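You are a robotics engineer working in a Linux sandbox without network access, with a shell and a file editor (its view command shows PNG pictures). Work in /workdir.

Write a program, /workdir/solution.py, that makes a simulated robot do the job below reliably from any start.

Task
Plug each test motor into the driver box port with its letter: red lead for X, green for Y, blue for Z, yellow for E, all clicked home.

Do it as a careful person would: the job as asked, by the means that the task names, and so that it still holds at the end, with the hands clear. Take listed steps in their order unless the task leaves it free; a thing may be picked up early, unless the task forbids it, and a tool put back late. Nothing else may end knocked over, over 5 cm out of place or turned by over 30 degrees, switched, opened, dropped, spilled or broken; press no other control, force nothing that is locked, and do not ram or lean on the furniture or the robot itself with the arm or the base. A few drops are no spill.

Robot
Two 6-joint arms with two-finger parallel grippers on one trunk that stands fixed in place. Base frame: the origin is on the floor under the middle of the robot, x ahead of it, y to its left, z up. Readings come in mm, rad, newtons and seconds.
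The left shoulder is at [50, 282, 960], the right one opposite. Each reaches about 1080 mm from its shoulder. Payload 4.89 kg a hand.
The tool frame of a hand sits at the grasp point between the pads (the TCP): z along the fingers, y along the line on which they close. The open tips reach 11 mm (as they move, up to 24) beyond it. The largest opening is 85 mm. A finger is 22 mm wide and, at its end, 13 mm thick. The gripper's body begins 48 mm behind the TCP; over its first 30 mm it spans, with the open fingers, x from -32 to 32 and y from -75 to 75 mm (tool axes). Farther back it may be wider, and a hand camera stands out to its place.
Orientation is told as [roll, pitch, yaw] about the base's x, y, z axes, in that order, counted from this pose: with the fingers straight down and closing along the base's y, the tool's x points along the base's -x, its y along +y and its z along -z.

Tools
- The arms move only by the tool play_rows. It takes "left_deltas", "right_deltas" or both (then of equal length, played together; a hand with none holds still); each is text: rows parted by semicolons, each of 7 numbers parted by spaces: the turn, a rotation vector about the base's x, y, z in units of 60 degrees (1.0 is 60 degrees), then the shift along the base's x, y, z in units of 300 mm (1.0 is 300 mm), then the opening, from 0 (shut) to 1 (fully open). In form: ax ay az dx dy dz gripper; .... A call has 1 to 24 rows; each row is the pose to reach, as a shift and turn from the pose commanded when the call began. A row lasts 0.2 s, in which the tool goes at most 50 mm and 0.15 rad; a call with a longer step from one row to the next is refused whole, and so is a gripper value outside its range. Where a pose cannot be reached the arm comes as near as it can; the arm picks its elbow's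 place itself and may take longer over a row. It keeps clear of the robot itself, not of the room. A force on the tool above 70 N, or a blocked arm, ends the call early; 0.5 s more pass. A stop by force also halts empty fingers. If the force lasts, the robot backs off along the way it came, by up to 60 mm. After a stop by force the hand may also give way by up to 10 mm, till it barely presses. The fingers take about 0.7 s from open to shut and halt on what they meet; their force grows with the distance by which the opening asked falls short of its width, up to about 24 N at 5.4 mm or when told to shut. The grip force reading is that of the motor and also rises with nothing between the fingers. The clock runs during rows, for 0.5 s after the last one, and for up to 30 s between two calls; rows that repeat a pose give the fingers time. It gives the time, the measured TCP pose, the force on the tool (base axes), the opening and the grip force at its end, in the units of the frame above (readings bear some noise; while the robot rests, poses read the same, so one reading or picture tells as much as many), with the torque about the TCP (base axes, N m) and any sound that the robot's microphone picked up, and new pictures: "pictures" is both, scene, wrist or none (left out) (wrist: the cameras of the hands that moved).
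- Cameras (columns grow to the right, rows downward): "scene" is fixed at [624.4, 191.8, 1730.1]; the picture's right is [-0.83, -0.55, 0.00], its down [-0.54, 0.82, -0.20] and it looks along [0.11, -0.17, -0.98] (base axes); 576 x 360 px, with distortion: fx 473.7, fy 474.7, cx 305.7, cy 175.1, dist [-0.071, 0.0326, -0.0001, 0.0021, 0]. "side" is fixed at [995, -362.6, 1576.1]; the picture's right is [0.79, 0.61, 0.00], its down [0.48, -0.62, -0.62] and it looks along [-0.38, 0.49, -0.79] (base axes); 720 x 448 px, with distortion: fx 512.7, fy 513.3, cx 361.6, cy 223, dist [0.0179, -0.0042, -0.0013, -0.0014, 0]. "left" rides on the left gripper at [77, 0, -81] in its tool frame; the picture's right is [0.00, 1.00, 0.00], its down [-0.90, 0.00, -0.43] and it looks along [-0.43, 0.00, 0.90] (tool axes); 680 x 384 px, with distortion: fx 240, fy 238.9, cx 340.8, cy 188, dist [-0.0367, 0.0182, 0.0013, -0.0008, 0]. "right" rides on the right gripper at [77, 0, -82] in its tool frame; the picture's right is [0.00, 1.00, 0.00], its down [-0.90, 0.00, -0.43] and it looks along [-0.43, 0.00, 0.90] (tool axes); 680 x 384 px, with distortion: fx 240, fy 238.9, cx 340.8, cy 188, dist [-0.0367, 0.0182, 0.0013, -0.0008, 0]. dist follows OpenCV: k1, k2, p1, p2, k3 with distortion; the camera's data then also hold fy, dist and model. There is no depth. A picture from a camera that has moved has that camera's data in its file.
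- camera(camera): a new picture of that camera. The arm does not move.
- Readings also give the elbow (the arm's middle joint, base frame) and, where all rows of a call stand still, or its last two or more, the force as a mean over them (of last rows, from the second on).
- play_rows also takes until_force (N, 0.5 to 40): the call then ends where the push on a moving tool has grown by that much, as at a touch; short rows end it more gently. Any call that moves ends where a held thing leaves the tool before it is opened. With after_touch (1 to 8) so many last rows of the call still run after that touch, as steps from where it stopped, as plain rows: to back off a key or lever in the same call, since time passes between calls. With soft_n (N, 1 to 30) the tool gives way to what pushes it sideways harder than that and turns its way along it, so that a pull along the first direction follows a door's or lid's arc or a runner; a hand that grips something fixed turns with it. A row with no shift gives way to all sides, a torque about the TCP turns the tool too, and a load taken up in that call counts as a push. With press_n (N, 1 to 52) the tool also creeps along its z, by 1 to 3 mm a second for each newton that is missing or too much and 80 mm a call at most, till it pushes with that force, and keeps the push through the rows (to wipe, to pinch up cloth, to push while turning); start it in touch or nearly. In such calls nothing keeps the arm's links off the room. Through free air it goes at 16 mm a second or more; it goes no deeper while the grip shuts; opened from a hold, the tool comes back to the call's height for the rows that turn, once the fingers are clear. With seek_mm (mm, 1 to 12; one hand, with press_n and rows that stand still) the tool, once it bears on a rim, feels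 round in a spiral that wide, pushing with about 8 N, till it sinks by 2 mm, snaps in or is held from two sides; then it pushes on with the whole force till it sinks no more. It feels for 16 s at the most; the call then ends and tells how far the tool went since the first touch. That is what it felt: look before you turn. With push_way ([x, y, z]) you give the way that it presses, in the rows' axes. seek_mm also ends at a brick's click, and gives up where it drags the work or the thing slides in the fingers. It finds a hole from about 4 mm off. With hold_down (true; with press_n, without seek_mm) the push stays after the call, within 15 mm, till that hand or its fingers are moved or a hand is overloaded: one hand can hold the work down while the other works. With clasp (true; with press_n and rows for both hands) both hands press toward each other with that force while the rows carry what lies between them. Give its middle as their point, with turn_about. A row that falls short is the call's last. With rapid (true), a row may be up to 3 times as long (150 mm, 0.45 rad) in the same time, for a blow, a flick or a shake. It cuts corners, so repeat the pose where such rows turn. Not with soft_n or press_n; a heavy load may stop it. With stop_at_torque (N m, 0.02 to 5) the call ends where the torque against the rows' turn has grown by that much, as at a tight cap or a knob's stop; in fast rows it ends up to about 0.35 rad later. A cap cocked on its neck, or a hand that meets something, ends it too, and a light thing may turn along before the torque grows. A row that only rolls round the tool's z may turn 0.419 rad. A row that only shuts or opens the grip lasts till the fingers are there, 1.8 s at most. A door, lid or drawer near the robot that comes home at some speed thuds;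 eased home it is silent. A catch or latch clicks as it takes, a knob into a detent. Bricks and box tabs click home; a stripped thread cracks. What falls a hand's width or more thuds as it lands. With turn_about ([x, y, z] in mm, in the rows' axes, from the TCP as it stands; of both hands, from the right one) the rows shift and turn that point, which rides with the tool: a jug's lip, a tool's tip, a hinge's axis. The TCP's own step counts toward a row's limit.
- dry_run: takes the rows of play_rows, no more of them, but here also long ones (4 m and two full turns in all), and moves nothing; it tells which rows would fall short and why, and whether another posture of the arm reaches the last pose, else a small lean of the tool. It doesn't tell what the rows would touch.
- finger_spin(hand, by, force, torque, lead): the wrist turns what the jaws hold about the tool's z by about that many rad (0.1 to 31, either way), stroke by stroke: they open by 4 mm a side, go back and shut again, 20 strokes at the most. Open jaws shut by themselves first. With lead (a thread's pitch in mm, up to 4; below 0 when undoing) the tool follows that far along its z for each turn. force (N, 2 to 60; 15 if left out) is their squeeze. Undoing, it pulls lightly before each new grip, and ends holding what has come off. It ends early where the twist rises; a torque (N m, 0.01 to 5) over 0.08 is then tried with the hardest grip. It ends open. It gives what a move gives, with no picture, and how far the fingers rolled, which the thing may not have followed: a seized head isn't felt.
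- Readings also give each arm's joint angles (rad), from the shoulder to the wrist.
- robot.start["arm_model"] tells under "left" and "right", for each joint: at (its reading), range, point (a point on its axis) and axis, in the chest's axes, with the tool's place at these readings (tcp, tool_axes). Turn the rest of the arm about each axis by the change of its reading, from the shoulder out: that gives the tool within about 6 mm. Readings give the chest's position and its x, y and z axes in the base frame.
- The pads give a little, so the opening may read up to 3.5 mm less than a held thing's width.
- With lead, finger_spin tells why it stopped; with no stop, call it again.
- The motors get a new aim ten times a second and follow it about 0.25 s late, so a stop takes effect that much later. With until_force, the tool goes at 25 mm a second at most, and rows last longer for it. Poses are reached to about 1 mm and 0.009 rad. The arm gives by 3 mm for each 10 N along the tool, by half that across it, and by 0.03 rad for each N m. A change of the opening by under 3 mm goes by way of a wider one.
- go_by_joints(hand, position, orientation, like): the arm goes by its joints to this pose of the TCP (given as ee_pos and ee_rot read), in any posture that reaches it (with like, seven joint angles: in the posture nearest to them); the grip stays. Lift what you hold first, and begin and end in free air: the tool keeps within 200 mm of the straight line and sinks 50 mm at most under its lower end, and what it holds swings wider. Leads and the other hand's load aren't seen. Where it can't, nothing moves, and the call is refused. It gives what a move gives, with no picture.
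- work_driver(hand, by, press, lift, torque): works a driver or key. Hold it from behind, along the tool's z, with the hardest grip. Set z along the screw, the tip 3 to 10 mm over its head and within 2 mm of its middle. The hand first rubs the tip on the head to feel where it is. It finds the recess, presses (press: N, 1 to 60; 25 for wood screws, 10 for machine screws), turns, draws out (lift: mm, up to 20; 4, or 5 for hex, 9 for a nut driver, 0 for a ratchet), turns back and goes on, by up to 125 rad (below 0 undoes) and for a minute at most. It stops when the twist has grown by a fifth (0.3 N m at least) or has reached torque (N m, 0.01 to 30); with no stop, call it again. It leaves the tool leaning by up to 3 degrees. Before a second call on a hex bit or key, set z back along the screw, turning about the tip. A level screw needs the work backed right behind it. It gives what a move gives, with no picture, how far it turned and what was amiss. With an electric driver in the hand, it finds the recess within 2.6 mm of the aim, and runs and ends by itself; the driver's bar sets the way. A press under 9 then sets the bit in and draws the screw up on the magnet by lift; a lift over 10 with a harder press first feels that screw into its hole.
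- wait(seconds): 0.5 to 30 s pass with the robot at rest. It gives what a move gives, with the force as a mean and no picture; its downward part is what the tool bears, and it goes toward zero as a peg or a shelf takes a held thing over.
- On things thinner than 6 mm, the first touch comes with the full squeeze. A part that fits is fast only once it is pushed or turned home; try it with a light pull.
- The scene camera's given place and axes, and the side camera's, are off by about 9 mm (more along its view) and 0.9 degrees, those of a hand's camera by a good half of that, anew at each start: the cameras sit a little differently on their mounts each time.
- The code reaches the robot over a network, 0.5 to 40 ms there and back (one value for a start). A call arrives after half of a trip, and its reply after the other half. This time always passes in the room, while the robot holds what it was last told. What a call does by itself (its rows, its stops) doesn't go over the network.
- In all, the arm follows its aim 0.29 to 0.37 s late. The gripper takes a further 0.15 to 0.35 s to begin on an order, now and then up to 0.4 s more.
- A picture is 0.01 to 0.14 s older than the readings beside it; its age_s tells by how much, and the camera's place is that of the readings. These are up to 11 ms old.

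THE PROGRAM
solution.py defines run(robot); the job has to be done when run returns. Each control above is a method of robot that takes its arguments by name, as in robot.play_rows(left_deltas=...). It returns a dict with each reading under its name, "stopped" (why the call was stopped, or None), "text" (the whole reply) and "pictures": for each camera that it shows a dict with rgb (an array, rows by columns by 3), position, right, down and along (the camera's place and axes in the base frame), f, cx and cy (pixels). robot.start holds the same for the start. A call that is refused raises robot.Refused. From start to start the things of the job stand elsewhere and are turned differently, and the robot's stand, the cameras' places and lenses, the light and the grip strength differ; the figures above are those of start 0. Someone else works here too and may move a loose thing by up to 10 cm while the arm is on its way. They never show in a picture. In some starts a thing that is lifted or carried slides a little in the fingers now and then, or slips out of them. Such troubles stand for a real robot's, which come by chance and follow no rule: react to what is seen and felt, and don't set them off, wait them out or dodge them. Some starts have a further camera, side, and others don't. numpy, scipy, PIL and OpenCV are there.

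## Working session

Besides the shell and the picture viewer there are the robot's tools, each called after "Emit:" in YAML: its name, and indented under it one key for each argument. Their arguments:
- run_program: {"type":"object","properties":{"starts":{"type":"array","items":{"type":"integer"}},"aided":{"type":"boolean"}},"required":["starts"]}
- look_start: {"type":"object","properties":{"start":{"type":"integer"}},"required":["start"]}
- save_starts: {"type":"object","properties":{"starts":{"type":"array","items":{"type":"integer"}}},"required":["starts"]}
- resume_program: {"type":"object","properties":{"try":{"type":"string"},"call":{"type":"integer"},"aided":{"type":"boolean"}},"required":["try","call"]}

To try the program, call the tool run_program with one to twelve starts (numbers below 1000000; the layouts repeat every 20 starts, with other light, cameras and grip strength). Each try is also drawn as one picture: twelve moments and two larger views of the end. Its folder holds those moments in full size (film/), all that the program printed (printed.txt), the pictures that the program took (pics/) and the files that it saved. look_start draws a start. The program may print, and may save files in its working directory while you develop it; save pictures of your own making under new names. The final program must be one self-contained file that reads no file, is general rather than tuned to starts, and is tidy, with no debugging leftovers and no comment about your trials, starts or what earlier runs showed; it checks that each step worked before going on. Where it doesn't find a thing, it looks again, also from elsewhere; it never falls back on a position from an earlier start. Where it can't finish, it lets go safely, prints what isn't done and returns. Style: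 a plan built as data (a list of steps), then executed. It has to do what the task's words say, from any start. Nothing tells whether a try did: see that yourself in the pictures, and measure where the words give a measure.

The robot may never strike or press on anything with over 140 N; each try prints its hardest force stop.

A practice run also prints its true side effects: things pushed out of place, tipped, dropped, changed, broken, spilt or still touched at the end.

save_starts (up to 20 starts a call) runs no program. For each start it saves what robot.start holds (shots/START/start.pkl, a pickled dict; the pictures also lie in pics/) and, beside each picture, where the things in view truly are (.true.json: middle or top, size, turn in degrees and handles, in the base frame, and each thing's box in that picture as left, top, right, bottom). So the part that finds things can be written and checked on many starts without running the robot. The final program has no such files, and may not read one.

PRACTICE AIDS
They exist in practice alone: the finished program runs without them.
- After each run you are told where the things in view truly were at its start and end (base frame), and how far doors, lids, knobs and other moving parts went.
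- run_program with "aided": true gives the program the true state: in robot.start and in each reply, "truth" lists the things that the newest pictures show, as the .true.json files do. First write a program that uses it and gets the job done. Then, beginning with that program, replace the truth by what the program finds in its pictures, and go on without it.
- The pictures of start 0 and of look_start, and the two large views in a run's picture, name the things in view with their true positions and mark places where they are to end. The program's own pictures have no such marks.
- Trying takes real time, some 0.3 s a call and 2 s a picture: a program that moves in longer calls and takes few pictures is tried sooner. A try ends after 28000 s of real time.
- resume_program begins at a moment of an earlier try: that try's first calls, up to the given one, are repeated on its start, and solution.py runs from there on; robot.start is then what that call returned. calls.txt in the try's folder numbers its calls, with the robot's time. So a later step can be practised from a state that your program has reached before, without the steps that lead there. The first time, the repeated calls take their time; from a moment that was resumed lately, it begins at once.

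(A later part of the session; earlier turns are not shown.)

```bash
cd /workdir && wc -l src/*.py && cat src/a_head.py src/b_rig.py
```

```text
  165 src/a_head.py
  194 src/b_rig.py
  233 src/c_leads.py
  105 src/e_arms.py
  331 src/f_grasps.py
  629 src/g_job.py
   47 src/z_debug.py
 1704 total
"""Plug four test motors into their driver box ports with the leads of their colours.

The rig is found in the pictures, its letters are read, and both hand cameras are calibrated on it. The job is then a
list of steps, one for each socket. Lengths are in mm. The rig's frame has its origin on the table under the middle of
the box's front, x into the sockets, y to the left and z up. A plug's frame has its origin in the middle of its
coloured body, x toward its nose and z through a broad side. A hand's frame has its origin between the shut fingertips,
x away from the camera and z toward the wrist.
"""
import copy
import itertools
import re
from collections import Counter
from dataclasses import dataclass
from functools import lru_cache

import cv2
import numpy as np
from scipy import ndimage, optimize
from scipy.sparse import coo_matrix, csgraph
from scipy.spatial.distance import cdist
from scipy.spatial.transform import Rotation

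LEAD_OF = {"X": "red", "Y": "green", "Z": "blue", "E": "yellow"}
HANDS = ("left", "right")
SIDE = {"left": 1, "right": -1}

# The rig.
PORT_Y = (57.0, 19.0, -19.0, -57.0)
MOTOR_Y = (225.0, 150.0, -150.0, -225.0)
SOCKET_Z = 25.6
BOX_TOP = 54.0
TABLE_EDGE = -238.0

# A lead.
BODY = np.array([12.0, 8.0, 6.0])  # half sizes
NOSE_TIP = 20.0
BOOT_END = -20.0
CABLE_START = np.array([BOOT_END - 3, 0, 0])
CABLE_LENGTH = 330.0
SPINE = np.linspace([BOOT_END, 0, 0], [NOSE_TIP, 0, 0], 11)

EX, EY, EZ = np.eye(3)


# ---------------------------------------------------------------- geometry

def turn(yaw=0.0, pitch=0.0, roll=0.0):
    """The rotation by these angles (degrees) about z, then the new y, then the new x."""
    return Rotation.from_euler("xyz", [roll, pitch, yaw], degrees=True).as_matrix()


def wrap(degrees):
    return (degrees + 180.0) % 360.0 - 180.0


@dataclass
class Pose:
    p: np.ndarray
    R: np.ndarray

    def __matmul__(self, other):
        return Pose(self.p + self.R @ other.p, self.R @ other.R)

    def __call__(self, points):
        return np.asarray(points, float) @ self.R.T + self.p

    def inv(self):
        return Pose(-self.R.T @ self.p, self.R.T)

    def shifted(self, by):
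        return Pose(self.p + by, self.R)

    def nudged(self, step):
        """This pose after a small shift (step[:3]) and turn (step[3:], rad) in its own axes."""
        return self @ Pose(np.asarray(step[:3], float), cv2.Rodrigues(np.asarray(step[3:], float))[0])

    def step_to(self, other):
        """The step for which nudged gives the other pose."""
        return np.r_[self.R.T @ (other.p - self.p), cv2.Rodrigues(self.R.T @ other.R)[0].ravel()]

    @property
    def heading(self):
        return np.degrees(np.arctan2(self.R[1, 0], self.R[0, 0]))


def place(x, y, z, yaw=0.0, pitch=0.0, roll=0.0):
    return Pose(np.array([x, y, z], float), turn(yaw, pitch, roll))


def corners(low, high):
    return np.array(list(itertools.product(*zip(low, high))), float)


def sample(image, uv, outside=0.0):
    """The image's values at these pixel places, interpolated."""
    flat = np.ascontiguousarray(uv, np.float32).reshape(-1, 2)
    pad = -len(flat) % 1024
    grid = np.vstack([flat, np.zeros((pad, 2), np.float32)]).reshape(-1, 1024, 2)
    values = cv2.remap(image, grid, None, cv2.INTER_LINEAR, borderValue=(float(outside),) * 4)
    return values.reshape(-1, *image.shape[2:])[:len(flat)].reshape(uv.shape[:-1] + image.shape[2:])


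def plane_grid(middle, right, down, width, height, scale):
    """Points of a rectangle in space, laid out as a picture with `scale` pixels a mm."""
    across = (np.arange(round(width * scale)) - (round(width * scale) - 1) / 2) / scale
    along = (np.arange(round(height * scale)) - (round(height * scale) - 1) / 2) / scale
    return np.asarray(middle, float) + across[None, :, None] * right + along[:, None, None] * down


# ---------------------------------------------------------------- pictures

def finger_parts(opening):
    """The corners (hand's frame) of each finger's pad, back, knuckle and inner link."""
    gap, rise = opening / 2, 13.0 * (max(opening - 12.0, 0.0) / 73.0) ** 2
    parts = [corners((-11, gap, rise), (11, gap + 8, rise + 8)),
             corners((-11, gap, rise + 8), (11, gap + 13, rise + 41)),
             corners((-13, gap, rise + 41), (13, gap + 31, rise + 62)),
             np.vstack([corners((-17, gap, rise + 46), (17, gap + 15, rise + 46)),
                        corners((-19, 6, 116), (19, 21, 116))])]
    return parts + [part * [1, -1, 1] for part in parts]


class View:
    """One picture with its camera, placed in `frame`. A hand's picture also knows that hand's pose and opening."""

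    def __init__(self, picture, frame, hand=None, pose=None, opening=None):
        self.rgb = np.asarray(picture["rgb"], np.float32)
        self.grey = self.rgb.mean(axis=2)
        u, _, vt = np.linalg.svd(np.array([picture["right"], picture["down"], picture["along"]], float).T)
        self.told = self.camera = frame.inv() @ Pose(np.array(picture["position"], float), u @ vt)
        self.focus = np.array([picture["f"], picture.get("fy", picture["f"])], float)
        self.centre = np.array([picture["cx"], picture["cy"]], float)
        self.dist = np.array(picture.get("dist", np.zeros(5)), float)
        self.hand, self.pose, self.opening = hand, pose, opening
        self.cache = {}
        self.correct(np.zeros(6))

    def correct(self, mount_error):
        """Apply the error of the camera's mount, and mark the pixels that the hand doesn't hide."""
        self.camera = self.told.nudged(mount_error)
        self.open = np.ones(self.grey.shape, np.float32)
        if self.hand:
            for part in finger_parts(self.opening):
                outline = cv2.convexHull(np.round(self.project(self.pose(part))).astype(np.int32))
                cv2.fillConvexPoly(self.open, outline, 0.0)
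        return self

    def whole(self):
        """This view with no pixel marked as hidden, for what lies between the fingers."""
        view = copy.copy(self)
        view.open = np.ones_like(self.open)
        return view

    def project(self, points, camera=None):
        """Pixel places of points; what is far out of view lands outside the picture."""
        camera = camera or self.camera
        local = (points - camera.p) @ camera.R
        depth = np.maximum(local[..., 2], 1.0)
        x, y = local[..., 0] / depth, local[..., 1] / depth
        k1, k2, p1, p2, k3 = self.dist
        r2 = np.minimum(x * x + y * y, 3.0)
        radial = 1 + r2 * (k1 + r2 * (k2 + r2 * k3))
        bent = np.stack([x * radial + 2 * p1 * x * y + p2 * (r2 + 2 * x * x),
                         y * radial + 2 * p2 * x * y + p1 * (r2 + 2 * y * y)], axis=-1)
        return np.clip(bent * self.focus + self.centre, -3000, 3000)


# ---------------------------------------------------------------- the rig in pictures

STROKES = {"X": [(-1, -1, 1, 1), (1, -1, -1, 1)],
           "Y": [(-1, -1, 0, 0.1), (1, -1, 0, 0.1), (0, 0.1, 0, 1)],
           "Z": [(-0.9, -1, 0.9, -1), (0.9, -1, -0.9, 1), (-0.9, 1, 0.9, 1)],
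           "E": [(-0.85, -1, -0.85, 1), (-0.85, -1, 0.95, -1), (-0.85, 0, 0.8, 0), (-0.85, 1, 0.95, 1)]}


def pattern(size, scale, ground, patches, letter=None, letter_height=0.0):
    """A grey drawing: rectangles (x, y, width, height, shade) and a letter on a ground, counted from its middle."""
    fine = 8
    shape = np.round(np.array(size) * scale).astype(int)
    image = np.full((shape[1] * fine, shape[0] * fine), ground, np.float32)

    def pixel(x, y):
        return tuple(int(round(v)) for v in (np.array([x, y]) * scale + shape / 2) * fine - 0.5)

    for x, y, width, height, shade in patches:
        cv2.rectangle(image, pixel(x - width / 2, y - height / 2), pixel(x + width / 2, y + height / 2), shade, -1)
    for x0, y0, x1, y1 in STROKES.get(letter, []):
        w, h = 0.36 * letter_height, 0.44 * letter_height
        cv2.line(image, pixel(x0 * w, y0 * h), pixel(x1 * w, y1 * h), 0.1, round(0.14 * letter_height * scale * fine))
    return cv2.resize(image, tuple(shape), interpolation=cv2.INTER_AREA)


@dataclass
class Mark:
    """A flat patch of the rig with a known look."""
    kind: str
    middle: np.ndarray
    down: np.ndarray
    size: tuple
    ground: float
    patches: list
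    letter_height: float = 0.0
    letter: str = None


def rig_marks():
    marks = []
    for y in PORT_Y:
        marks += [Mark("box top", np.array([18.0, y, BOX_TOP]), -EX, (30, 30), 0.35, [(0, 0, 23, 23, 1.0)], 17.0),
                  Mark("box front", np.array([-0.3, y, 43.8]), -EZ, (21, 18), 0.3, [(0, 0, 14.5, 13.5, 1.0)], 10.5),
                  Mark("port", np.array([-0.4, y, SOCKET_Z]), -EZ, (21, 14), 0.35,
                       [(0, 0, 15, 8.8, 0.7), (0, 0, 13, 6.8, 0.25)])]
    for y in MOTOR_Y:
        marks += [Mark("motor", np.array([11.6, y, 46.1]), -EZ, (16, 15), 0.8, [], 13.0),
                  Mark("housing", np.array([-0.3, y, SOCKET_Z]), -EZ, (21, 17), 1.0, [(0, 0, 14, 7.8, 0.25)])]
    return marks


def peak(scores):
    """The highest score and its place (column, row) from the middle, to a fraction of a pixel."""
    row, column = np.unravel_index(np.argmax(scores), scores.shape)
    at = np.array([column, row], float)
    if not (0 < row < scores.shape[0] - 1 and 0 < column < scores.shape[1] - 1):
        return -1.0, at
    for axis, (a, b, c) in enumerate((scores[row, column - 1:column + 2], scores[row - 1:row + 2, column])):
        at[axis] += 0.5 * (a - c) / min(a - 2 * b + c, -1e-9)
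    return float(scores[row, column]), at - (np.array(scores.shape[::-1]) - 1) / 2


def mark_scores(view, rig, mark, reach, scale, letter=None):
    """How well a mark matches at each place within `reach` of where it is expected; None if it can't be seen well."""
    right, down, middle = rig.R @ -EY, rig.R @ mark.down, rig(mark.middle)
    pixels = view.project(plane_grid(middle, right, down, *mark.size, 0.5))
    step = np.array([pixels[0, 1] - pixels[0, 0], pixels[1, 0] - pixels[0, 0]]) / 2
    facing = np.cross(down, right) @ (view.camera.p - middle) > 0
    if not facing or np.linalg.svd(step, compute_uv=False)[1] < 0.3 or sample(view.open, pixels).min() < 0.5:
        return None
    grid = plane_grid(middle, right, down, mark.size[0] + 2 * reach, mark.size[1] + 2 * reach, scale)
    drawn = pattern(mark.size, scale, mark.ground, mark.patches, letter or mark.letter, mark.letter_height)
    blur = np.minimum(0.7 / np.linalg.norm(step, axis=1), 2) * scale
    drawn = cv2.GaussianBlur(drawn, (0, 0), sigmaX=blur[0], sigmaY=blur[1], borderType=cv2.BORDER_REPLICATE)
    return cv2.matchTemplate(sample(view.grey, view.project(grid)), drawn, cv2.TM_CCOEFF_NORMED)


def match_mark(view, rig, mark, reach, letter=None):
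    """The score and pixel place of a mark near where it is expected."""
    scores = mark_scores(view, rig, mark, reach, 3.0, letter)
    if scores is None:
        return -1.0, None
    score, at = peak(scores)
    return score, view.project(rig(mark.middle + (at[0] * -EY + at[1] * mark.down) / 3.0))


def match_box(view, rig, marks):
    """Sightings of the box's marks, matched all together, for a camera that may be well off its told place."""
    shifts = np.array(list(itertools.product(np.arange(-16, 16.1, 1.0), repeat=3)))
    eye, seen, rows = rig.inv()(view.camera.p), [], []
    for mark in marks:
        scores = mark_scores(view, rig, mark, 36.0, 1.0) if mark.middle[1] in PORT_Y else None
        if scores is not None:
            normal, lines = np.cross(mark.down, EY), mark.middle + shifts - eye
            off = eye + lines * ((mark.middle - eye) @ normal / (lines @ normal))[:, None] - mark.middle
            rows.append(sample(scores, np.c_[off @ -EY, off @ mark.down] + 36.0))
            seen.append(mark)
    if len(seen) < 4:
        return []
    best = np.argmax((np.maximum(rows, 0) ** 2).sum(axis=0))
    found = [(view, m, view.project(rig(m.middle + shifts[best]))) for m, row in zip(seen, rows) if row[best] > 0.45]
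    return found if len(found) >= 4 else []


def spot_box(view):
    """The score of the best match for the row of labels on the box in one picture, and the rig's rough pose by it."""
    scale, level = 0.6, view.camera.p[2] - 250.0 if view.hand else 800.0
    size = 900 if view.hand else 1100
    middle = np.r_[view.camera.p[:2] + view.camera.R[:2, 2] * 300 if view.hand else [850, 0], level]
    flat = sample(view.grey, view.project(plane_grid(middle, -EY, -EX, size, size, scale)), view.grey.mean())
    best = (-1.0, None)
    for yaw in range(-36, 37, 6):
        spin = cv2.getRotationMatrix2D(((len(flat) - 1) / 2,) * 2, -yaw, 1.0)
        turned = cv2.warpAffine(flat, spin, flat.shape, borderValue=float(flat.mean()))
        for zoom in 1.06 ** (np.arange(-10, 10) if view.hand else np.arange(-3, 4)):
            drawn = pattern((160, 40), scale * zoom, 0.3, [(y, 0, w, h, shade) for y in PORT_Y
                                                           for w, h, shade in ((23, 23, 1.0), (11, 16, 0.6))])
            score, at = peak(cv2.matchTemplate(turned, drawn, cv2.TM_CCOEFF_NORMED))
            if score > best[0]:
                seen = middle + turn(yaw) @ np.array([-at[1], -at[0], 0]) / scale
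                best = (score, place(*view.camera.p + (seen - view.camera.p) / zoom, yaw) @ place(-18, 0, -BOX_TOP))
    return best


def read_letters(views, rig, marks):
    """Give each label its letter; each letter is there once on the box and once on a motor. Tells the least margin."""
    margin = 1.0
    for kinds, places in ((("box top", "box front"), PORT_Y), (("motor",), MOTOR_Y)):
        votes = np.zeros((4, 4))
        for k, y in enumerate(places):
            rows = []
            for mark, view in itertools.product([m for m in marks if m.kind in kinds and m.middle[1] == y], views):
                found = [match_mark(view, rig, mark, 2.0, letter) for letter in LEAD_OF]
                if max(score for score, _ in found) > 0.6:
                    rows.append([max(score, 0.0) for score, _ in found])
            if rows:
                votes[k] = np.mean(rows, axis=0)
        ranked = sorted(itertools.permutations(range(4)), key=lambda order: -votes[range(4), order].sum())
        margin = min(margin, votes[range(4), ranked[0]].sum() - votes[range(4), ranked[1]].sum())
        for mark in marks:
            if mark.kind in kinds:
                mark.letter = list(LEAD_OF)[ranked[0][places.index(mark.middle[1])]]
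    return margin


def adjust(sightings, rig, mounts):
    """The rig's pose and the mount errors that best explain the sightings (view, mark, pixel), and the misfit left."""
    groups = [(view, np.array([m.middle for v, m, _ in sightings if v is view]),
               np.array([uv for v, _, uv in sightings if v is view])) for view in {s[0] for s in sightings}]
    spread = np.r_[[50, 50, 50, 10], [5, 5, 5, 0.008, 0.008, 0.008] * 2]

    def misfit(x, tolerance):
        errors, moved = {"left": x[4:10], "right": x[10:]}, rig @ place(*x[:4])
        off = np.concatenate([(view.project(moved(points), view.told.nudged(errors[view.hand])) - seen).ravel()
                              for view, points, seen in groups])
        return np.r_[tolerance * np.arcsinh(off / tolerance) / 0.3, x / spread]

    x = np.r_[np.zeros(4), mounts["left"], mounts["right"]]
    for tolerance in (3.0, 0.3):
        fit = optimize.least_squares(misfit, x, x_scale=spread, args=(tolerance,))
        x = fit.x
    return rig @ place(*x[:4]), {"left": x[4:10], "right": x[10:]}, 0.3 * np.median(abs(fit.fun[:-len(x)]))


def find_rig(views):
    """The rig's pose and the mount errors, roughly, from a picture of each hand; None unless both show the box."""
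    spots = [spot_box(view) for view in views]
    found = [match_box(view, rig, rig_marks()) if score > 0.5 else [] for view, (score, rig) in zip(views, spots)]
    if not all(found):
        return None
    rig, mounts, misfit = adjust(sum(found, []), spots[0][1], {hand: np.zeros(6) for hand in HANDS})
    return (rig, mounts) if misfit < 1.0 else None


def calibrate(views, rig, mounts, marks):
    """The rig's pose and the hand cameras' mount errors from close pictures of it; None if they don't fit."""
    for stage, reach in enumerate((None, 6.0, 3.0, 2.0)):
        for view in views:
            view.correct(mounts[view.hand])
        if stage == 2 and read_letters(views, rig, marks) < 0.1:
            return None
        if stage == 0:
            sightings = [sighting for view in views for sighting in match_box(view, rig, marks)]
        else:
            known = [mark for mark in marks if mark.patches or mark.letter]
            found = [(view, mark, *match_mark(view, rig, mark, reach)) for view in views for mark in known]
            sightings = [(view, mark, uv) for view, mark, score, uv in found if score > (0.5 if stage == 1 else 0.7)]
        if len(sightings) < 8:
            return None
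        rig, mounts, misfit = adjust(sightings, rig, mounts)
    enough = all(sum(view.hand == hand for view, _, _ in sightings) >= 15 for hand in HANDS)
    return (rig, mounts) if enough and misfit < 0.5 else None
```

```bash
cd /workdir && cat src/g_job.py
```

```text
# ---------------------------------------------------------------- finding the rig

LOOKOUTS = ((600, 330, 1120, 0, -15), (720, 160, 1120, 0, 0), (520, 420, 1180, 0, -25))
CLOSE_LOOKS = (((-30, 120, 170), (-30, 125, 60, 0, -25), (-45, 160, 90, 40, -10), (-10, 130, 115, -30, -5)),
               ((-15, 140, 190), (-45, 115, 75, 0, -20), (-60, 190, 80, 25, -20), (-20, 120, 130, 10, -5)))
OVERVIEWS = ((-105, 100, 200, 0, 0, -10), (-60, 130, 230, 10, -5, -14), (-150, 110, 170, -10, -10, -12),
             (-120, 250, 200, 0, 0, -5))
WAITING = (-190, 295, 230)


def mirrored(x, y, z, yaw=0.0, pitch=0.0, roll=0.0):
    """A pose for the left hand and its mirror image for the right."""
    return {hand: place(x, SIDE[hand] * y, z, SIDE[hand] * yaw, pitch, SIDE[hand] * roll) for hand in HANDS}


def view_from(arms, frame, pose, pictures="wrist"):
    """Pictures with both hands at a pose and its mirror image."""
    goals = {hand: [frame @ goal] for hand, goal in mirrored(*pose).items()}
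    if all(arms.move(goals, rest=2, pictures=pictures) for _ in range(2)):
        return arms.look(*HANDS)
    return arms.views()


def locate_rig(arms):
    """Find the rig, set the arms' frame on it and calibrate the hand cameras. Gives its sockets, or None."""
    arms.grip = {hand: 4.0 for hand in HANDS}
    views = [view for view in arms.views() if not view.hand]
    for attempt, lookout in enumerate((None,) + LOOKOUTS):
        if lookout:
            views = view_from(arms, arms.frame, lookout, "both")
        score, rough = max(map(spot_box, views), key=lambda spot: spot[0])
        first, *closer = CLOSE_LOOKS[attempt % 2]
        views = view_from(arms, rough, first) if score > 0.6 else []
        result = views and find_rig(views)
        if not result:
            continue
        for pose in closer + [OVERVIEWS[0]]:
            views += view_from(arms, result[0], pose)
        marks = rig_marks()
        result = calibrate(views, *result, marks)
        if result:
            arms.frame, arms.mounts = result
            return [Socket(f"{name} {mark.letter}", LEAD_OF[mark.letter], mark.middle[1]) for mark in marks
                    for kind, name in (("box top", "port"), ("motor", "motor")) if mark.kind == kind]
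    return None


# ---------------------------------------------------------------- the job

@dataclass
class Step:
    """One step of the plan.

    "fetch" takes a lead's plug out of the lanes where other leads are to lie, "park" lays a lead in a lane, "free" makes
    room for the fingers at a socket's plug and "plug" clicks it home. "save" moves a plug back from the table's edge,
    and "haul" lays a whole lead out afresh.
    """
    action: str
    colour: str
    socket: Socket = None


class Job:
    def __init__(self, arms, sockets):
        self.arms, self.sockets = arms, sockets
        self.scene = None
        self.stack = []  # the parked leads, the lowest first
        self.tried = []
        self.begun, self.failed = Counter(), Counter()

    def mate(self, socket):
        """The socket for the same lead's other end."""
        return next(s for s in self.sockets if s.colour == socket.colour and s is not socket)

    def open_sockets(self, colour=None):
        return [s for s in self.sockets if not s.clicked and colour in (None, s.colour)]

    # -------- looking

    def check_seats(self, views):
        """Note which plugs have come out again: those that are gone, and for each pop heard the one farthest out."""
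        seated = [socket for socket in self.sockets if socket.clicked]
        for socket in seated:
            socket.clicked = any(likeness([view], socket.colour, [socket.seat])[0][0] > 0.35 for view in views)
        still = [socket for socket in seated if socket.clicked]
        unexplained = self.arms.sounds.count("pop") - (len(seated) - len(still))
        self.arms.sounds.clear()
        if unexplained > 0:
            still.sort(key=lambda s: fit_plug(views, s.colour, s.seat, (3, 1, 0.5, 1, 1, 8)).p[0])
            for socket in still[:unexplained]:
                socket.clicked = False

    def survey(self):
        """Find the loose plugs, looking from elsewhere for those that don't show."""
        loose, missing, best = {colour: [] for colour in TINT}, list(TINT), None
        for pose in OVERVIEWS:
            views = view_from(self.arms, place(0, 0, 0), pose)
            if not best:
                best = views
                self.check_seats(views)
            for colour in list(missing):
                seated = [s.seat for s in self.sockets if s.colour == colour and s.clicked]
                found = find_plugs(views, colour, seated, self.scene.plugs(colour) if self.scene else ())
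                if len(found) > len(loose[colour]):
                    loose[colour], best = found, views
                if len(loose[colour]) + len(seated) == 2:
                    missing.remove(colour)
            if not missing:
                break
        self.scene = Scene(self.arms, self.sockets, best, [plug for plugs in loose.values() for plug in plugs])
        self.restack()
        note("survey", self.scene, self.stack)  #DBG

    def restack(self):
        """Note which leads have left the lanes, and which have come to lie there, on top of the others."""
        def astray(colour, slack):
            return any(plug.pose.p[0] > LOOP_REACH + slack and abs(plug.pose.p[1]) < 260
                       for plug in self.scene.plugs(colour))

        loose = self.waiting(2)
        self.stack = [colour for colour in self.stack if colour in loose and not astray(colour, 15)]
        new = [colour for colour in loose if colour not in self.stack
               and (self.scene.parked(colour) or (self.begun["touch up", colour] and not astray(colour, -5)))]
        self.stack += self.from_the_top(new)[::-1]
        self.scene.pile(self.stack)

    def plug_for(self, socket):
        """The loose plug that goes to a socket: the lead's left one to its left socket."""
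        plugs, mate = self.scene.plugs(socket.colour), self.mate(socket)
        leftward = np.sign(socket.y - mate.y)
        if len(plugs) == 1 and not mate.clicked and leftward * plugs[0].pose.R[1, 0] < 0:
            return None
        return max(plugs, default=None, key=lambda plug: 1000 * (socket.holds(plug.pose) - mate.holds(plug.pose))
                   + leftward * plug.pose.p[1])

    def in_hand(self, view, colour, expected):
        """The pose of the held plug in the hand's frame, or None if the picture doesn't show it there."""
        start = view.pose @ expected
        tries = [start @ place(x, 0, z, 0, pitch) for x in range(-8, 9, 2) for z in (0, -3) for pitch in (-12, 0, 12)]
        outline_only = view.whole()
        fill = likeness([outline_only], colour, [start] + tries)[0]
        first = start if fill[0] > fill.max() - 0.15 else tries[int(np.argmax(fill)) - 1]
        pose = fit_plug([outline_only], colour, first, (2, 0.1, 0.7, 0.3, 4, 0.3), start)
        note("in hand", colour, view, start, pose)  #DBG
        return view.pose.inv() @ pose if likeness([outline_only], colour, [pose])[0][0] > 0.25 else None

    # -------- planning

    def from_the_top(self, colours):
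        """The leads in an order for plugging in: those with the least lying on them first, then those near the rig."""
        def rank(colour):
            hidden = len(self.scene.ends(colour)) < 2
            return (self.scene.tangle(colour, 1, left) + 4 * (hidden + self.failed["plug", colour])
                    + self.scene.depth(colour) / 300)

        order, left = [], list(colours)
        while left:
            order.append(min(left, key=rank))
            left.remove(order[-1])
        return order

    def waiting(self, ends):
        """The leads that have so many ends still to be plugged in and haven't been given up."""
        return [colour for colour in TINT if len(self.open_sockets(colour)) == ends
                and self.failed["plug", colour] < 5 and self.begun["plug", colour] < 12]

    def rescues(self):
        """The steps for leads that are about to fall off the table, that hang from it or that can't be got at."""
        steps = [Step("save", colour) for colour in self.waiting(2) if self.begun["save", colour] < 3
                 and any(map(self.scene.at_brink, self.scene.plugs(colour)))]
        for colour in self.waiting(1) + self.waiting(2):
            due = 3 if self.scene.hanging(colour) else (self.failed["plug", colour] - 1) // 2
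            if self.begun["haul", colour] < due:
                steps.append(Step("haul", colour))
        return steps

    def parking(self):
        """The steps that lay aside all leads near the rig but one, since a seated lead's loop would trap them."""
        def in_the_way(order):
            return [plug for k, colour in enumerate(order) for plug in scene.plugs(colour)
                    if k and plug.pose.p[0] < lane_before(len(order) - k) + 25]

        def cost(order):
            total = sum(1 + 2 * scene.hooks(plug, 1, near) for plug in in_the_way(order))
            for k, colour in enumerate(order):
                later, trouble = order[k + 1:], self.failed["park", colour] + (colour not in scene.lines)
                total += scene.tangle(colour, -1, later) + len(later) * (2 * trouble - scene.depth(colour) / 600)
            return total

        scene, near = self.scene, [colour for colour in self.waiting(2) if colour not in self.stack]
        order = min(itertools.permutations(near), key=cost)
        parks = [colour for colour in order[:-1] if colour in scene.lines and self.begun["park", colour] < 3]
        fetches = {plug.colour: None for plug in in_the_way(order) if parks and scene.twin(plug)
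                   and not scene.hooks(plug, 1, near) and self.begun["fetch", plug.colour] < 2}
        return [Step("fetch", colour) for colour in fetches] + [Step("park", colour) for colour in parks]

    def make_plan(self):
        """The steps that can be foreseen from the last survey."""
        def end_rank(socket):
            plug, other = self.plug_for(socket), self.plug_for(self.mate(socket))
            grasp = plug and self.side_grasp(plug, socket.seat)
            reach = np.linalg.norm(other.pose.p - socket.seat.p) if other else 300
            drag = max(reach - TAUT, 0) / 80 + max(290 - reach, 0) / 12
            return (grasp.cost if grasp else 10) + drag + 20 * socket.misses

        if self.rescues():
            return self.rescues()[:1]
        urgent = [colour for colour in self.waiting(1) if not self.failed["plug", colour]]
        if self.parking() and not urgent:
            return self.parking()
        rest = [colour for colour in self.waiting(1) + self.waiting(2) if colour not in urgent]
        near = [colour for colour in rest if colour not in self.stack and self.failed["plug", colour] < 2]
        far = [colour for colour in rest if colour not in near]
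        plan = []
        for colour in urgent + self.from_the_top(near) + self.from_the_top(far):
            ends = sorted(self.open_sockets(colour), key=end_rank)
            plan += [Step(action, colour, socket) for action in ("free", "plug") for socket in ends]
        return plan

    def work(self):
        """Carry out the plan, and make a new one whenever it ends or no longer holds."""
        self.survey()
        plan = self.make_plan()
        while plan:
            for step in plan:
                if not self.do(step):
                    break
            plan = self.make_plan()

    def do(self, step):
        """Carry out a step; tells if the plan still holds after it."""
        note("step", step.action, step.colour, step.socket and step.socket.name)  #DBG
        self.begun[step.action, step.colour] += 1
        try:
            done = getattr(self, step.action)(step)
        except Exception as trouble:
            print(f"The step to {step.action} the {step.colour} lead broke off: {trouble}")
            import traceback; traceback.print_exc()  #DBG
            done = False
            self.release()
            self.survey()
        if not done:
            self.failed[step.action, step.colour] += 1
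            self.tried.clear()
        return done and not self.rescues() and bool(self.open_sockets(step.colour))

    # -------- the steps

    def save(self, step):
        """Lay a plug that might fall off the table farther in."""
        for plug in filter(self.scene.at_brink, self.scene.plugs(step.colour)):
            if self.shift(plug, self.scene.lane_for(plug)[1]):
                break
        return not any(map(self.scene.at_brink, self.scene.plugs(step.colour)))

    def haul(self, step):
        """Lift a lead by one plug, out of its socket if need be, till it dangles, and lay it down afresh in a lane."""
        seated = [s for s in self.sockets if s.colour == step.colour and s.clicked]
        plugs = [Plug(step.colour, s.seat) for s in seated] or self.scene.plugs(step.colour)
        ways = [(grasp, plug) for plug in plugs for grasp in [self.scene.by_sides(plug, plug.pose)] if grasp]
        grasp, plug = min(ways, key=lambda way: way[0].cost + 5 * self.scene.covered(way[1]), default=(None, None))
        held = grasp and self.take(plug, grasp, plug.pose)
        if held:
            arms, hand, side, start = self.arms, grasp.hand, SIDE[grasp.hand], levelled(plug.pose)
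            for socket in seated:
                start, socket.clicked = start.shifted(-25 * EX), False
                arms.move({hand: [start @ held.inv()]}, pace=3)
                arms.sounds.clear()
            x, y = LANES[-2], np.clip(start.p[1], -250, 200)
            up = lift_off(start) + [place(min(start.p[0], -120), y, 150, start.heading / 2), place(x, y, DANGLING)]
            down = [place(x, side * (235 - (DANGLING - 22) * np.sin(a)), 22 + (DANGLING - 22) * np.cos(a), -side * 90)
                    for a in np.radians(np.linspace(7, 90, 8))]
            snagged = arms.move({hand: [pose @ held.inv() for pose in up]}, pace=22, until_force=5)
            self.set_down(hand, 22.0, [] if snagged else [pose @ held.inv() for pose in down], pace=14)
            self.stack = [colour for colour in self.stack if colour != step.colour]
        elif plug and not seated:
            self.make_room(step.colour, [plug])
        self.survey()
        return len(self.scene.plugs(step.colour)) == 2

    def fetch(self, step):
        """Lay a lead's plugs between the lanes and the rig."""
        def outer():
            return [plug for plug in self.scene.plugs(step.colour) if plug.pose.p[0] < LANES[-1] + 25]

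        for _ in range(2):
            if not any(self.shift(plug, self.scene.swung(plug, INLAND)) for plug in outer() if self.scene.twin(plug)):
                break
        return not outer()

    def park(self, step):
        """Lay a lead along the table's edge; at first go, the plug that is harder to take goes first."""
        def rank(move):
            cost, _, grasp, _ = move
< truncated lines 297-353 >
...by_sides(plug, goal)

    def hover(self, grasp):
        """Bring a hand over its grasp and the other out of the way. Gives the picture from there."""
        arms, above = self.arms, grasp.pose.shifted(48 * EZ)
        arms.grip[grasp.hand] = grasp.opening
        arms.move({hand: [above.shifted(35 * EZ), above] if hand == grasp.hand else [waiting, waiting]
                   for hand, waiting in mirrored(*WAITING).items()})
        arms.reach(grasp.hand, above, 5.0)
        return arms.look(grasp.hand)[0]

    def look_closer(self, plug, grasp):
        """Correct a plug's pose from over its grasp; tells if it still lies there."""
        views, lying = [self.hover(grasp)], levelled(plug.pose)
        tries = [lying @ place(x, y, 0, yaw) for x in (0, -4, 4, -8, 8) for y in (0, -4, 4) for yaw in (0, -15, 15)]
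        pose = fit_plug(views, plug.colour, search_plug(views, plug.colour, tries), (4, 4, 0.7, 3, 3, 15), lying)
        (fill,), (ends,) = likeness(views, plug.colour, [pose])
        note("closer", plug.colour, views[0], plug.pose, pose, fill, ends)  #DBG
        plug.pose, self.scene.views = pose, views
        return fill > 0.55 and ends > 0.25

    def descend(self, grasp, force, beyond=0.0):
        """Lower the open fingers to a grasp, or some way beyond, till they touch. Tells how far over it they are."""
        arms, hand = self.arms, grasp.hand
        arms.grip[hand] = grasp.opening
        arms.move({hand: [grasp.pose.shifted(z * EZ) for z in (40, 22)]})
        if not arms.reach(hand, grasp.pose.shifted(22 * EZ), 1.2):
            return np.inf
        arms.move({hand: [grasp.pose.shifted(-beyond * EZ)]}, pace=2.5, until_force=force)
        return arms.pose(hand).p[2] - grasp.pose.p[2]

    def shut(self, hand):
        """Shut the fingers; gives the opening that is left."""
        self.arms.set_grip(hand, 0.0, rest=0)
        return self.arms.opening(hand)

    def take(self, plug, grasp, goal):
        """Take hold of a plug where a closer look shows it. Gives its pose in the hand's frame, or None."""
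        seen_at = plug.pose.p
        if not self.look_closer(plug, grasp):
            self.tried.append((grasp.kind, seen_at))
            return None
        hand, by_ends = grasp.hand, grasp.kind == "ends"
        better = self.scene.by_ends(plug, [hand]) if by_ends else self.scene.by_sides(plug, goal, [hand])
        note(grasp.kind, better)  #DBG
        if better:
            down = self.descend(better, 5.0, 2.0) < 3.5 if by_ends else self.descend(better, 4.0) < 3.5
            width = self.shut(hand) if down else np.inf
            held = self.arms.pose(hand).inv() @ levelled(plug.pose)
            if (18 < width < 26) if by_ends else (14.2 < width < 17.8):
                return held
            if not by_ends and 10.3 < width < 13.7:
                return self.tip_over(plug, better, held)
            self.let_go(hand, better.opening)
        self.tried.append((grasp.kind, plug.pose.p))
        return None

    def let_go(self, hand, opening):
        """Open the fingers and lift them clear."""
        self.arms.set_grip(hand, opening)
        pose = self.arms.pose(hand)
        out = pose.shifted([-2 * (pose.p[0] > -30), 0, 20]) if pose.R[2, 2] > 0.8 else pose @ place(0, 0, 25)
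        path = [out, out.shifted([-8, 0, 45])]
        self.arms.move({hand: path}, pace=25, rest=0)

    def set_down(self, hand, opening, path=(), pace=22, **options):
        """Carry what is held along a path, lower it onto whatever lies at its end or where it stops, and let go."""
        arms = self.arms
        arrived = bool(path) and not arms.move({hand: path}, pace=pace, **options)
        if arms.opening(hand) > 1:
            below = lowered(path[-1] if arrived else arms.pose(hand), arms.opening(hand), 1.0)
            arms.move({hand: [below]}, pace=3, rest=0, until_force=2)
        self.let_go(hand, opening)

    def release(self):
        """Set down whatever the hands hold."""
        for hand in HANDS:
            if self.arms.grip[hand] == 0:
                self.set_down(hand, 27.0)

    # -------- moving leads about

    def guard(self, plug, path):
        """Options for carrying a plug along a path: it feels for a snag where that is likely."""
        twin = self.scene.twin(plug)
        tows = twin and max(np.linalg.norm(pose(CABLE_START) - twin.pose(CABLE_START)) for pose in path) > TAUT
        return {"until_force": 8} if tows or beside_rig(plug.pose) else {}

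    def move_plug(self, plug, grasp, spot, height=16):
        """Take a plug and lay it down at a spot, in an arc about the lead's other plug."""
        held, twin = self.take(plug, grasp, spot), self.scene.twin(plug)
        if held:
            path, slack = lift_off(levelled(plug.pose)), place(-0.15 * height, 0, height)
            start = place(*path[-1].p[:2], plug.pose.p[2], plug.pose.heading)
            heading = self.arms.pose(grasp.hand).heading
            swing = np.clip(heading + wrap(spot.heading - start.heading), -135, 135) - heading
            spot = place(*spot.p, start.heading + swing)
            middle = place(*(start.p + spot.p) / 2, start.heading + swing / 2)
            if twin:
                first, radius, last = (np.linalg.norm(pose.p - twin.pose.p) for pose in (start, middle, spot))
                middle = middle.shifted((middle.p - twin.pose.p) * ((first + last) / 2 / radius - 1))
            path += [start @ slack, middle @ slack, spot @ slack, spot.shifted(14 * EZ)]
            note("to", spot.p)  #DBG
            self.set_down(grasp.hand, 33.0 if grasp.kind == "ends" else 22.0, [pose @ held.inv() for pose in path],
                          **self.guard(plug, path))

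    def tip_over(self, plug, grasp, held):
        """Lay a plug that was taken standing on a narrow side on a broad one, with the twist drawn out of its cable."""
        hand, start = grasp.hand, levelled(plug.pose)
        spot = self.scene.swung(plug, (-185, -160, -135)) if len(self.scene.ends(plug.colour)) == 2 else start
        ends = [lowered(spot @ place(0, 0, 0, roll=roll) @ held.inv(), 20.0, 2.0) for roll in (-48, 48)]
        end = min(ends, key=lambda pose: self.arms.strain(hand, pose) + pose.R[0, 2]
                  + 9 * (distance_to(self.scene.boxes, pose(hand_points(20.0))) < 15))
        note("tip over", end.p)  #DBG
        lifted = [pose @ held.inv() for pose in lift_off(start) + [start.shifted(50 * EZ), spot.shifted(50 * EZ)]]
        self.set_down(hand, 26.0, lifted + [end.shifted(25 * EZ), end.shifted(10 * EZ)], until_force=5)

    def shift(self, plug, spot):
        """Lay a plug at a spot, by its sides or its ends, and look again. Tells if there was a way to try."""
        grasp = self.scene.by_sides(plug, spot) or self.scene.by_ends(plug)
        if grasp:
            self.move_plug(plug, grasp, spot, height=40)
            self.survey()
        return bool(grasp)

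    def tow(self, plug):
        """Draw a plug along by laying its lead's other plug in a lane. Tells if there was a way to try."""
        twin = self.scene.twin(plug)
        spot = self.scene.lane_for(twin, least_pull=60)[1]
        grasp = outside(spot.p) < 10 and self.side_grasp(twin, spot)
        if grasp:
            self.move_plug(twin, grasp, spot, height=40)
        return bool(grasp)

    def move_aside(self, plug):
        """Move a plug to a freer place by its sides or its ends. Tells if there was a way to try."""
        grasp = self.side_grasp(plug, plug.pose) or (self.untried("ends", plug) and not self.scene.covered(plug)
                                                     and self.scene.by_ends(plug))
        spot = grasp and self.scene.spot_for(plug, grasp)
        if spot:
            self.move_plug(plug, grasp, spot)
            self.tried.append((grasp.kind, plug.pose.p))
        return bool(spot)

    def make_room(self, colour, plugs):
        """Do the next thing that may help to get at these plugs (None for a hidden one). Tells if there was any."""
        seen = [plug for plug in plugs if plug]
        neighbours = [other for other in self.scene.loose for plug in seen
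                      if other not in seen and np.linalg.norm(other.pose.p - plug.pose.p) < 65]
        if (any(self.move_aside(plug) for plug in seen) or any(self.pull_cable(colour, plug) for plug in plugs)
                or any(self.move_aside(other) for other in neighbours)):
            return True
        for plug in seen:
            grasp = self.untried("sides", plug) and self.scene.by_sides(plug, plug.pose)
            spot = grasp and self.scene.spot_for(plug, grasp)
            if spot:
                self.move_plug(plug, grasp, spot)
                return True
        return False

    def pull_cable(self, colour, plug):
        """Draw a plug out of where it lies, or hides, by its cable. Tells if there was a way to try."""
        ends = sorted(self.scene.ends(colour), key=lambda end: not plug or end is not plug.pose)
        if not ends:
            return False
        cable = trace_cable(self.scene.views, colour, *(end(CABLE_START) for end in ends))[::5 if plug else -5]
        skip = [at for kind, at in self.tried if kind == "cable"]
        grasp = self.scene.by_cable(plug or Plug(colour, ends[0]), cable, skip)
        note("cable", grasp, cable)  #DBG
        if grasp is None:
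            return False
        hand, flat = grasp.hand, place(*grasp.pose.p[:2], 2.5, grasp.pose.heading)
        self.tried.append(("cable", flat.p))
        patch = np.mgrid[-8:9:4.0, -12:12.1:0.5, 0:1][..., 0].T
        shown = agreed(colour_at([self.hover(grasp)], colour, flat(patch))).mean(axis=1)
        if shown.max() > 0.4:
            grasp.pose = grasp.pose.shifted(flat.R @ EY * patch[np.argmax(ndimage.uniform_filter1d(shown, 9)), 0, 1])
            if self.descend(grasp, 2.0, 2.5) < 2.5:
                self.arms.move({hand: [self.arms.pose(hand).shifted(0.8 * EZ)]})
                if 1.0 < self.shut(hand) < 5.5:
                    self.set_down(hand, 16.0, grasp.path, until_force=5)
                    return True
            self.let_go(hand, grasp.opening)
        return True

    # -------- plugging in

    def seat(self, plug, socket, grasp):
        """Take a plug by its sides and click it into its socket; if that fails, lay it down."""
        arms, hand = self.arms, grasp.hand
        held = self.take(plug, grasp, socket.seat)
        if held is None:
            return
        squared = place(held.p[0], 0, held.p[2], 0, np.degrees(np.arcsin(-held.R[2, 0])))
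        view = arms.look(hand)[0]
        held = self.in_hand(view, plug.colour, squared)
        plug.caught = held and cables_at([view.whole()], plug.colour, view.pose @ held, (-12, 8), 0, 7, 8, least=8)
        if held is None or plug.caught:
            self.tried.append(("sides", plug.pose.p))
            self.let_go(hand, 23.0)
        elif not socket.holds(plug.pose) and not self.carry(plug, hand, held, socket):
            self.set_down(hand, 23.0)
        else:
            socket.clicked = self.push_home(hand, held, socket)
            if socket.clicked or arms.opening(hand) < 14:
                self.let_go(hand, 23.0)
            else:
                self.set_down(hand, 27.0, [arms.pose(hand).shifted([x, 0, 0]) for x in (-25, -80)])

    def carry(self, plug, hand, held, socket):
        """Bring the held plug before its socket, turned so that the cable bows away from the rig but stays on the table.

        A lead that lies too far aside is first drawn along its lane, or its other plug would be towed into the loops.
        """
        start, mate, twin = self.arms.pose(hand) @ held, self.mate(socket), self.scene.twin(plug)
        path = lift_off(start)
        path.append((path[-1] @ place(-10, 0, 0)).shifted([-5, 0, 30]))
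        if twin and twin.pose.p[0] < LOOP_REACH:
            way = np.copysign(1, socket.y - mate.y)
            if np.linalg.norm(twin.pose.p - socket.seat.p) > TAUT + 15:
                y = np.clip(socket.y + way * 85, WORK_AREA[0][1], WORK_AREA[1][1])
                path.append(place(LANES[-1], y, 45, way * 90))
            path.append(place(-115, (path[-1].p[1] + socket.y) / 2, 56, path[-1].heading / 2))
        else:
            y = (start.p[1] + socket.y) / 2
            path.append(place(min(start.p[0], -100), np.clip(y, mate.y - 225, mate.y + 225) if mate.clicked else y, 56))
        path += [place(-75, socket.y, 48), socket.seat.shifted([-24, 0, 6]), socket.seat.shifted([-15, 0, 0])]
        stopped = self.arms.move({hand: [pose @ held.inv() for pose in path]}, pace=28, **self.guard(plug, path))
        return not stopped and self.arms.opening(hand) > 14

    def push_home(self, hand, held, socket):
        """Feel the held plug into its socket, set it square again and push it to the end. Tells if it clicked."""
        arms, inward = self.arms, list(self.arms.frame.R[:, 0])
        earlier = list(arms.sounds)
        for attempt in range(2):
            held = self.in_hand(arms.look(hand)[0], socket.colour, held)
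            if held is None:
                break
            home = socket.seat @ held.inv()
            if attempt or not socket.holds(arms.pose(hand) @ held):
                arms.reach(hand, home.shifted(-12 * EX), 0.8)
            note("aim", socket, held)  #DBG
            arms.sounds = []
            if arms.move({hand: [home.shifted(-3.5 * EX)]}, pace=0.8, rest=0, until_force=6) and not arms.sounds:
                note("touched", socket, held)  #DBG
                arms.move({hand: [arms.pose(hand)]}, rest=3, press_n=16, seek_mm=5, push_way=inward)
                note("sought", socket, held)  #DBG
                mouth = arms.pose(hand).inv()([0, socket.y, SOCKET_Z])
                arms.move({hand: [Pose(arms.pose(hand)(mouth) - home.R @ mouth, home.R)]}, rest=2)
            if arms.opening(hand) > 14:
                missing = max(16 + arms.force(hand)[0], 4)
                arms.move({hand: [arms.pose(hand).shifted(14 * EX)]}, pace=1.0, rest=0, until_force=missing)
            note("pushed", socket, held)  #DBG
            clicked = arms.sounds[-1:] == ["snap"]
            if clicked or arms.opening(hand) < 14:
                arms.sounds = earlier
                return clicked
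            arms.move({hand: [arms.pose(hand).shifted(-9 * EX)]}, pace=3)
        arms.sounds = earlier
        return False


def run(robot):
    arms = Arms(robot)
    sockets = locate_rig(arms)
    if sockets is None:
        print("Not done: the driver box and the motors weren't found, so no lead is plugged in.")
        return
    job = Job(arms, sockets)
    try:
        job.work()
    except Exception as trouble:
        print(f"The work broke off: {trouble}")
        import traceback; traceback.print_exc()  #DBG
        job.release()
    left = ", ".join(socket.name for socket in job.open_sockets())
    print(f"Not done: no plug is clicked home in {left}." if left else "All four leads are clicked home.")
```

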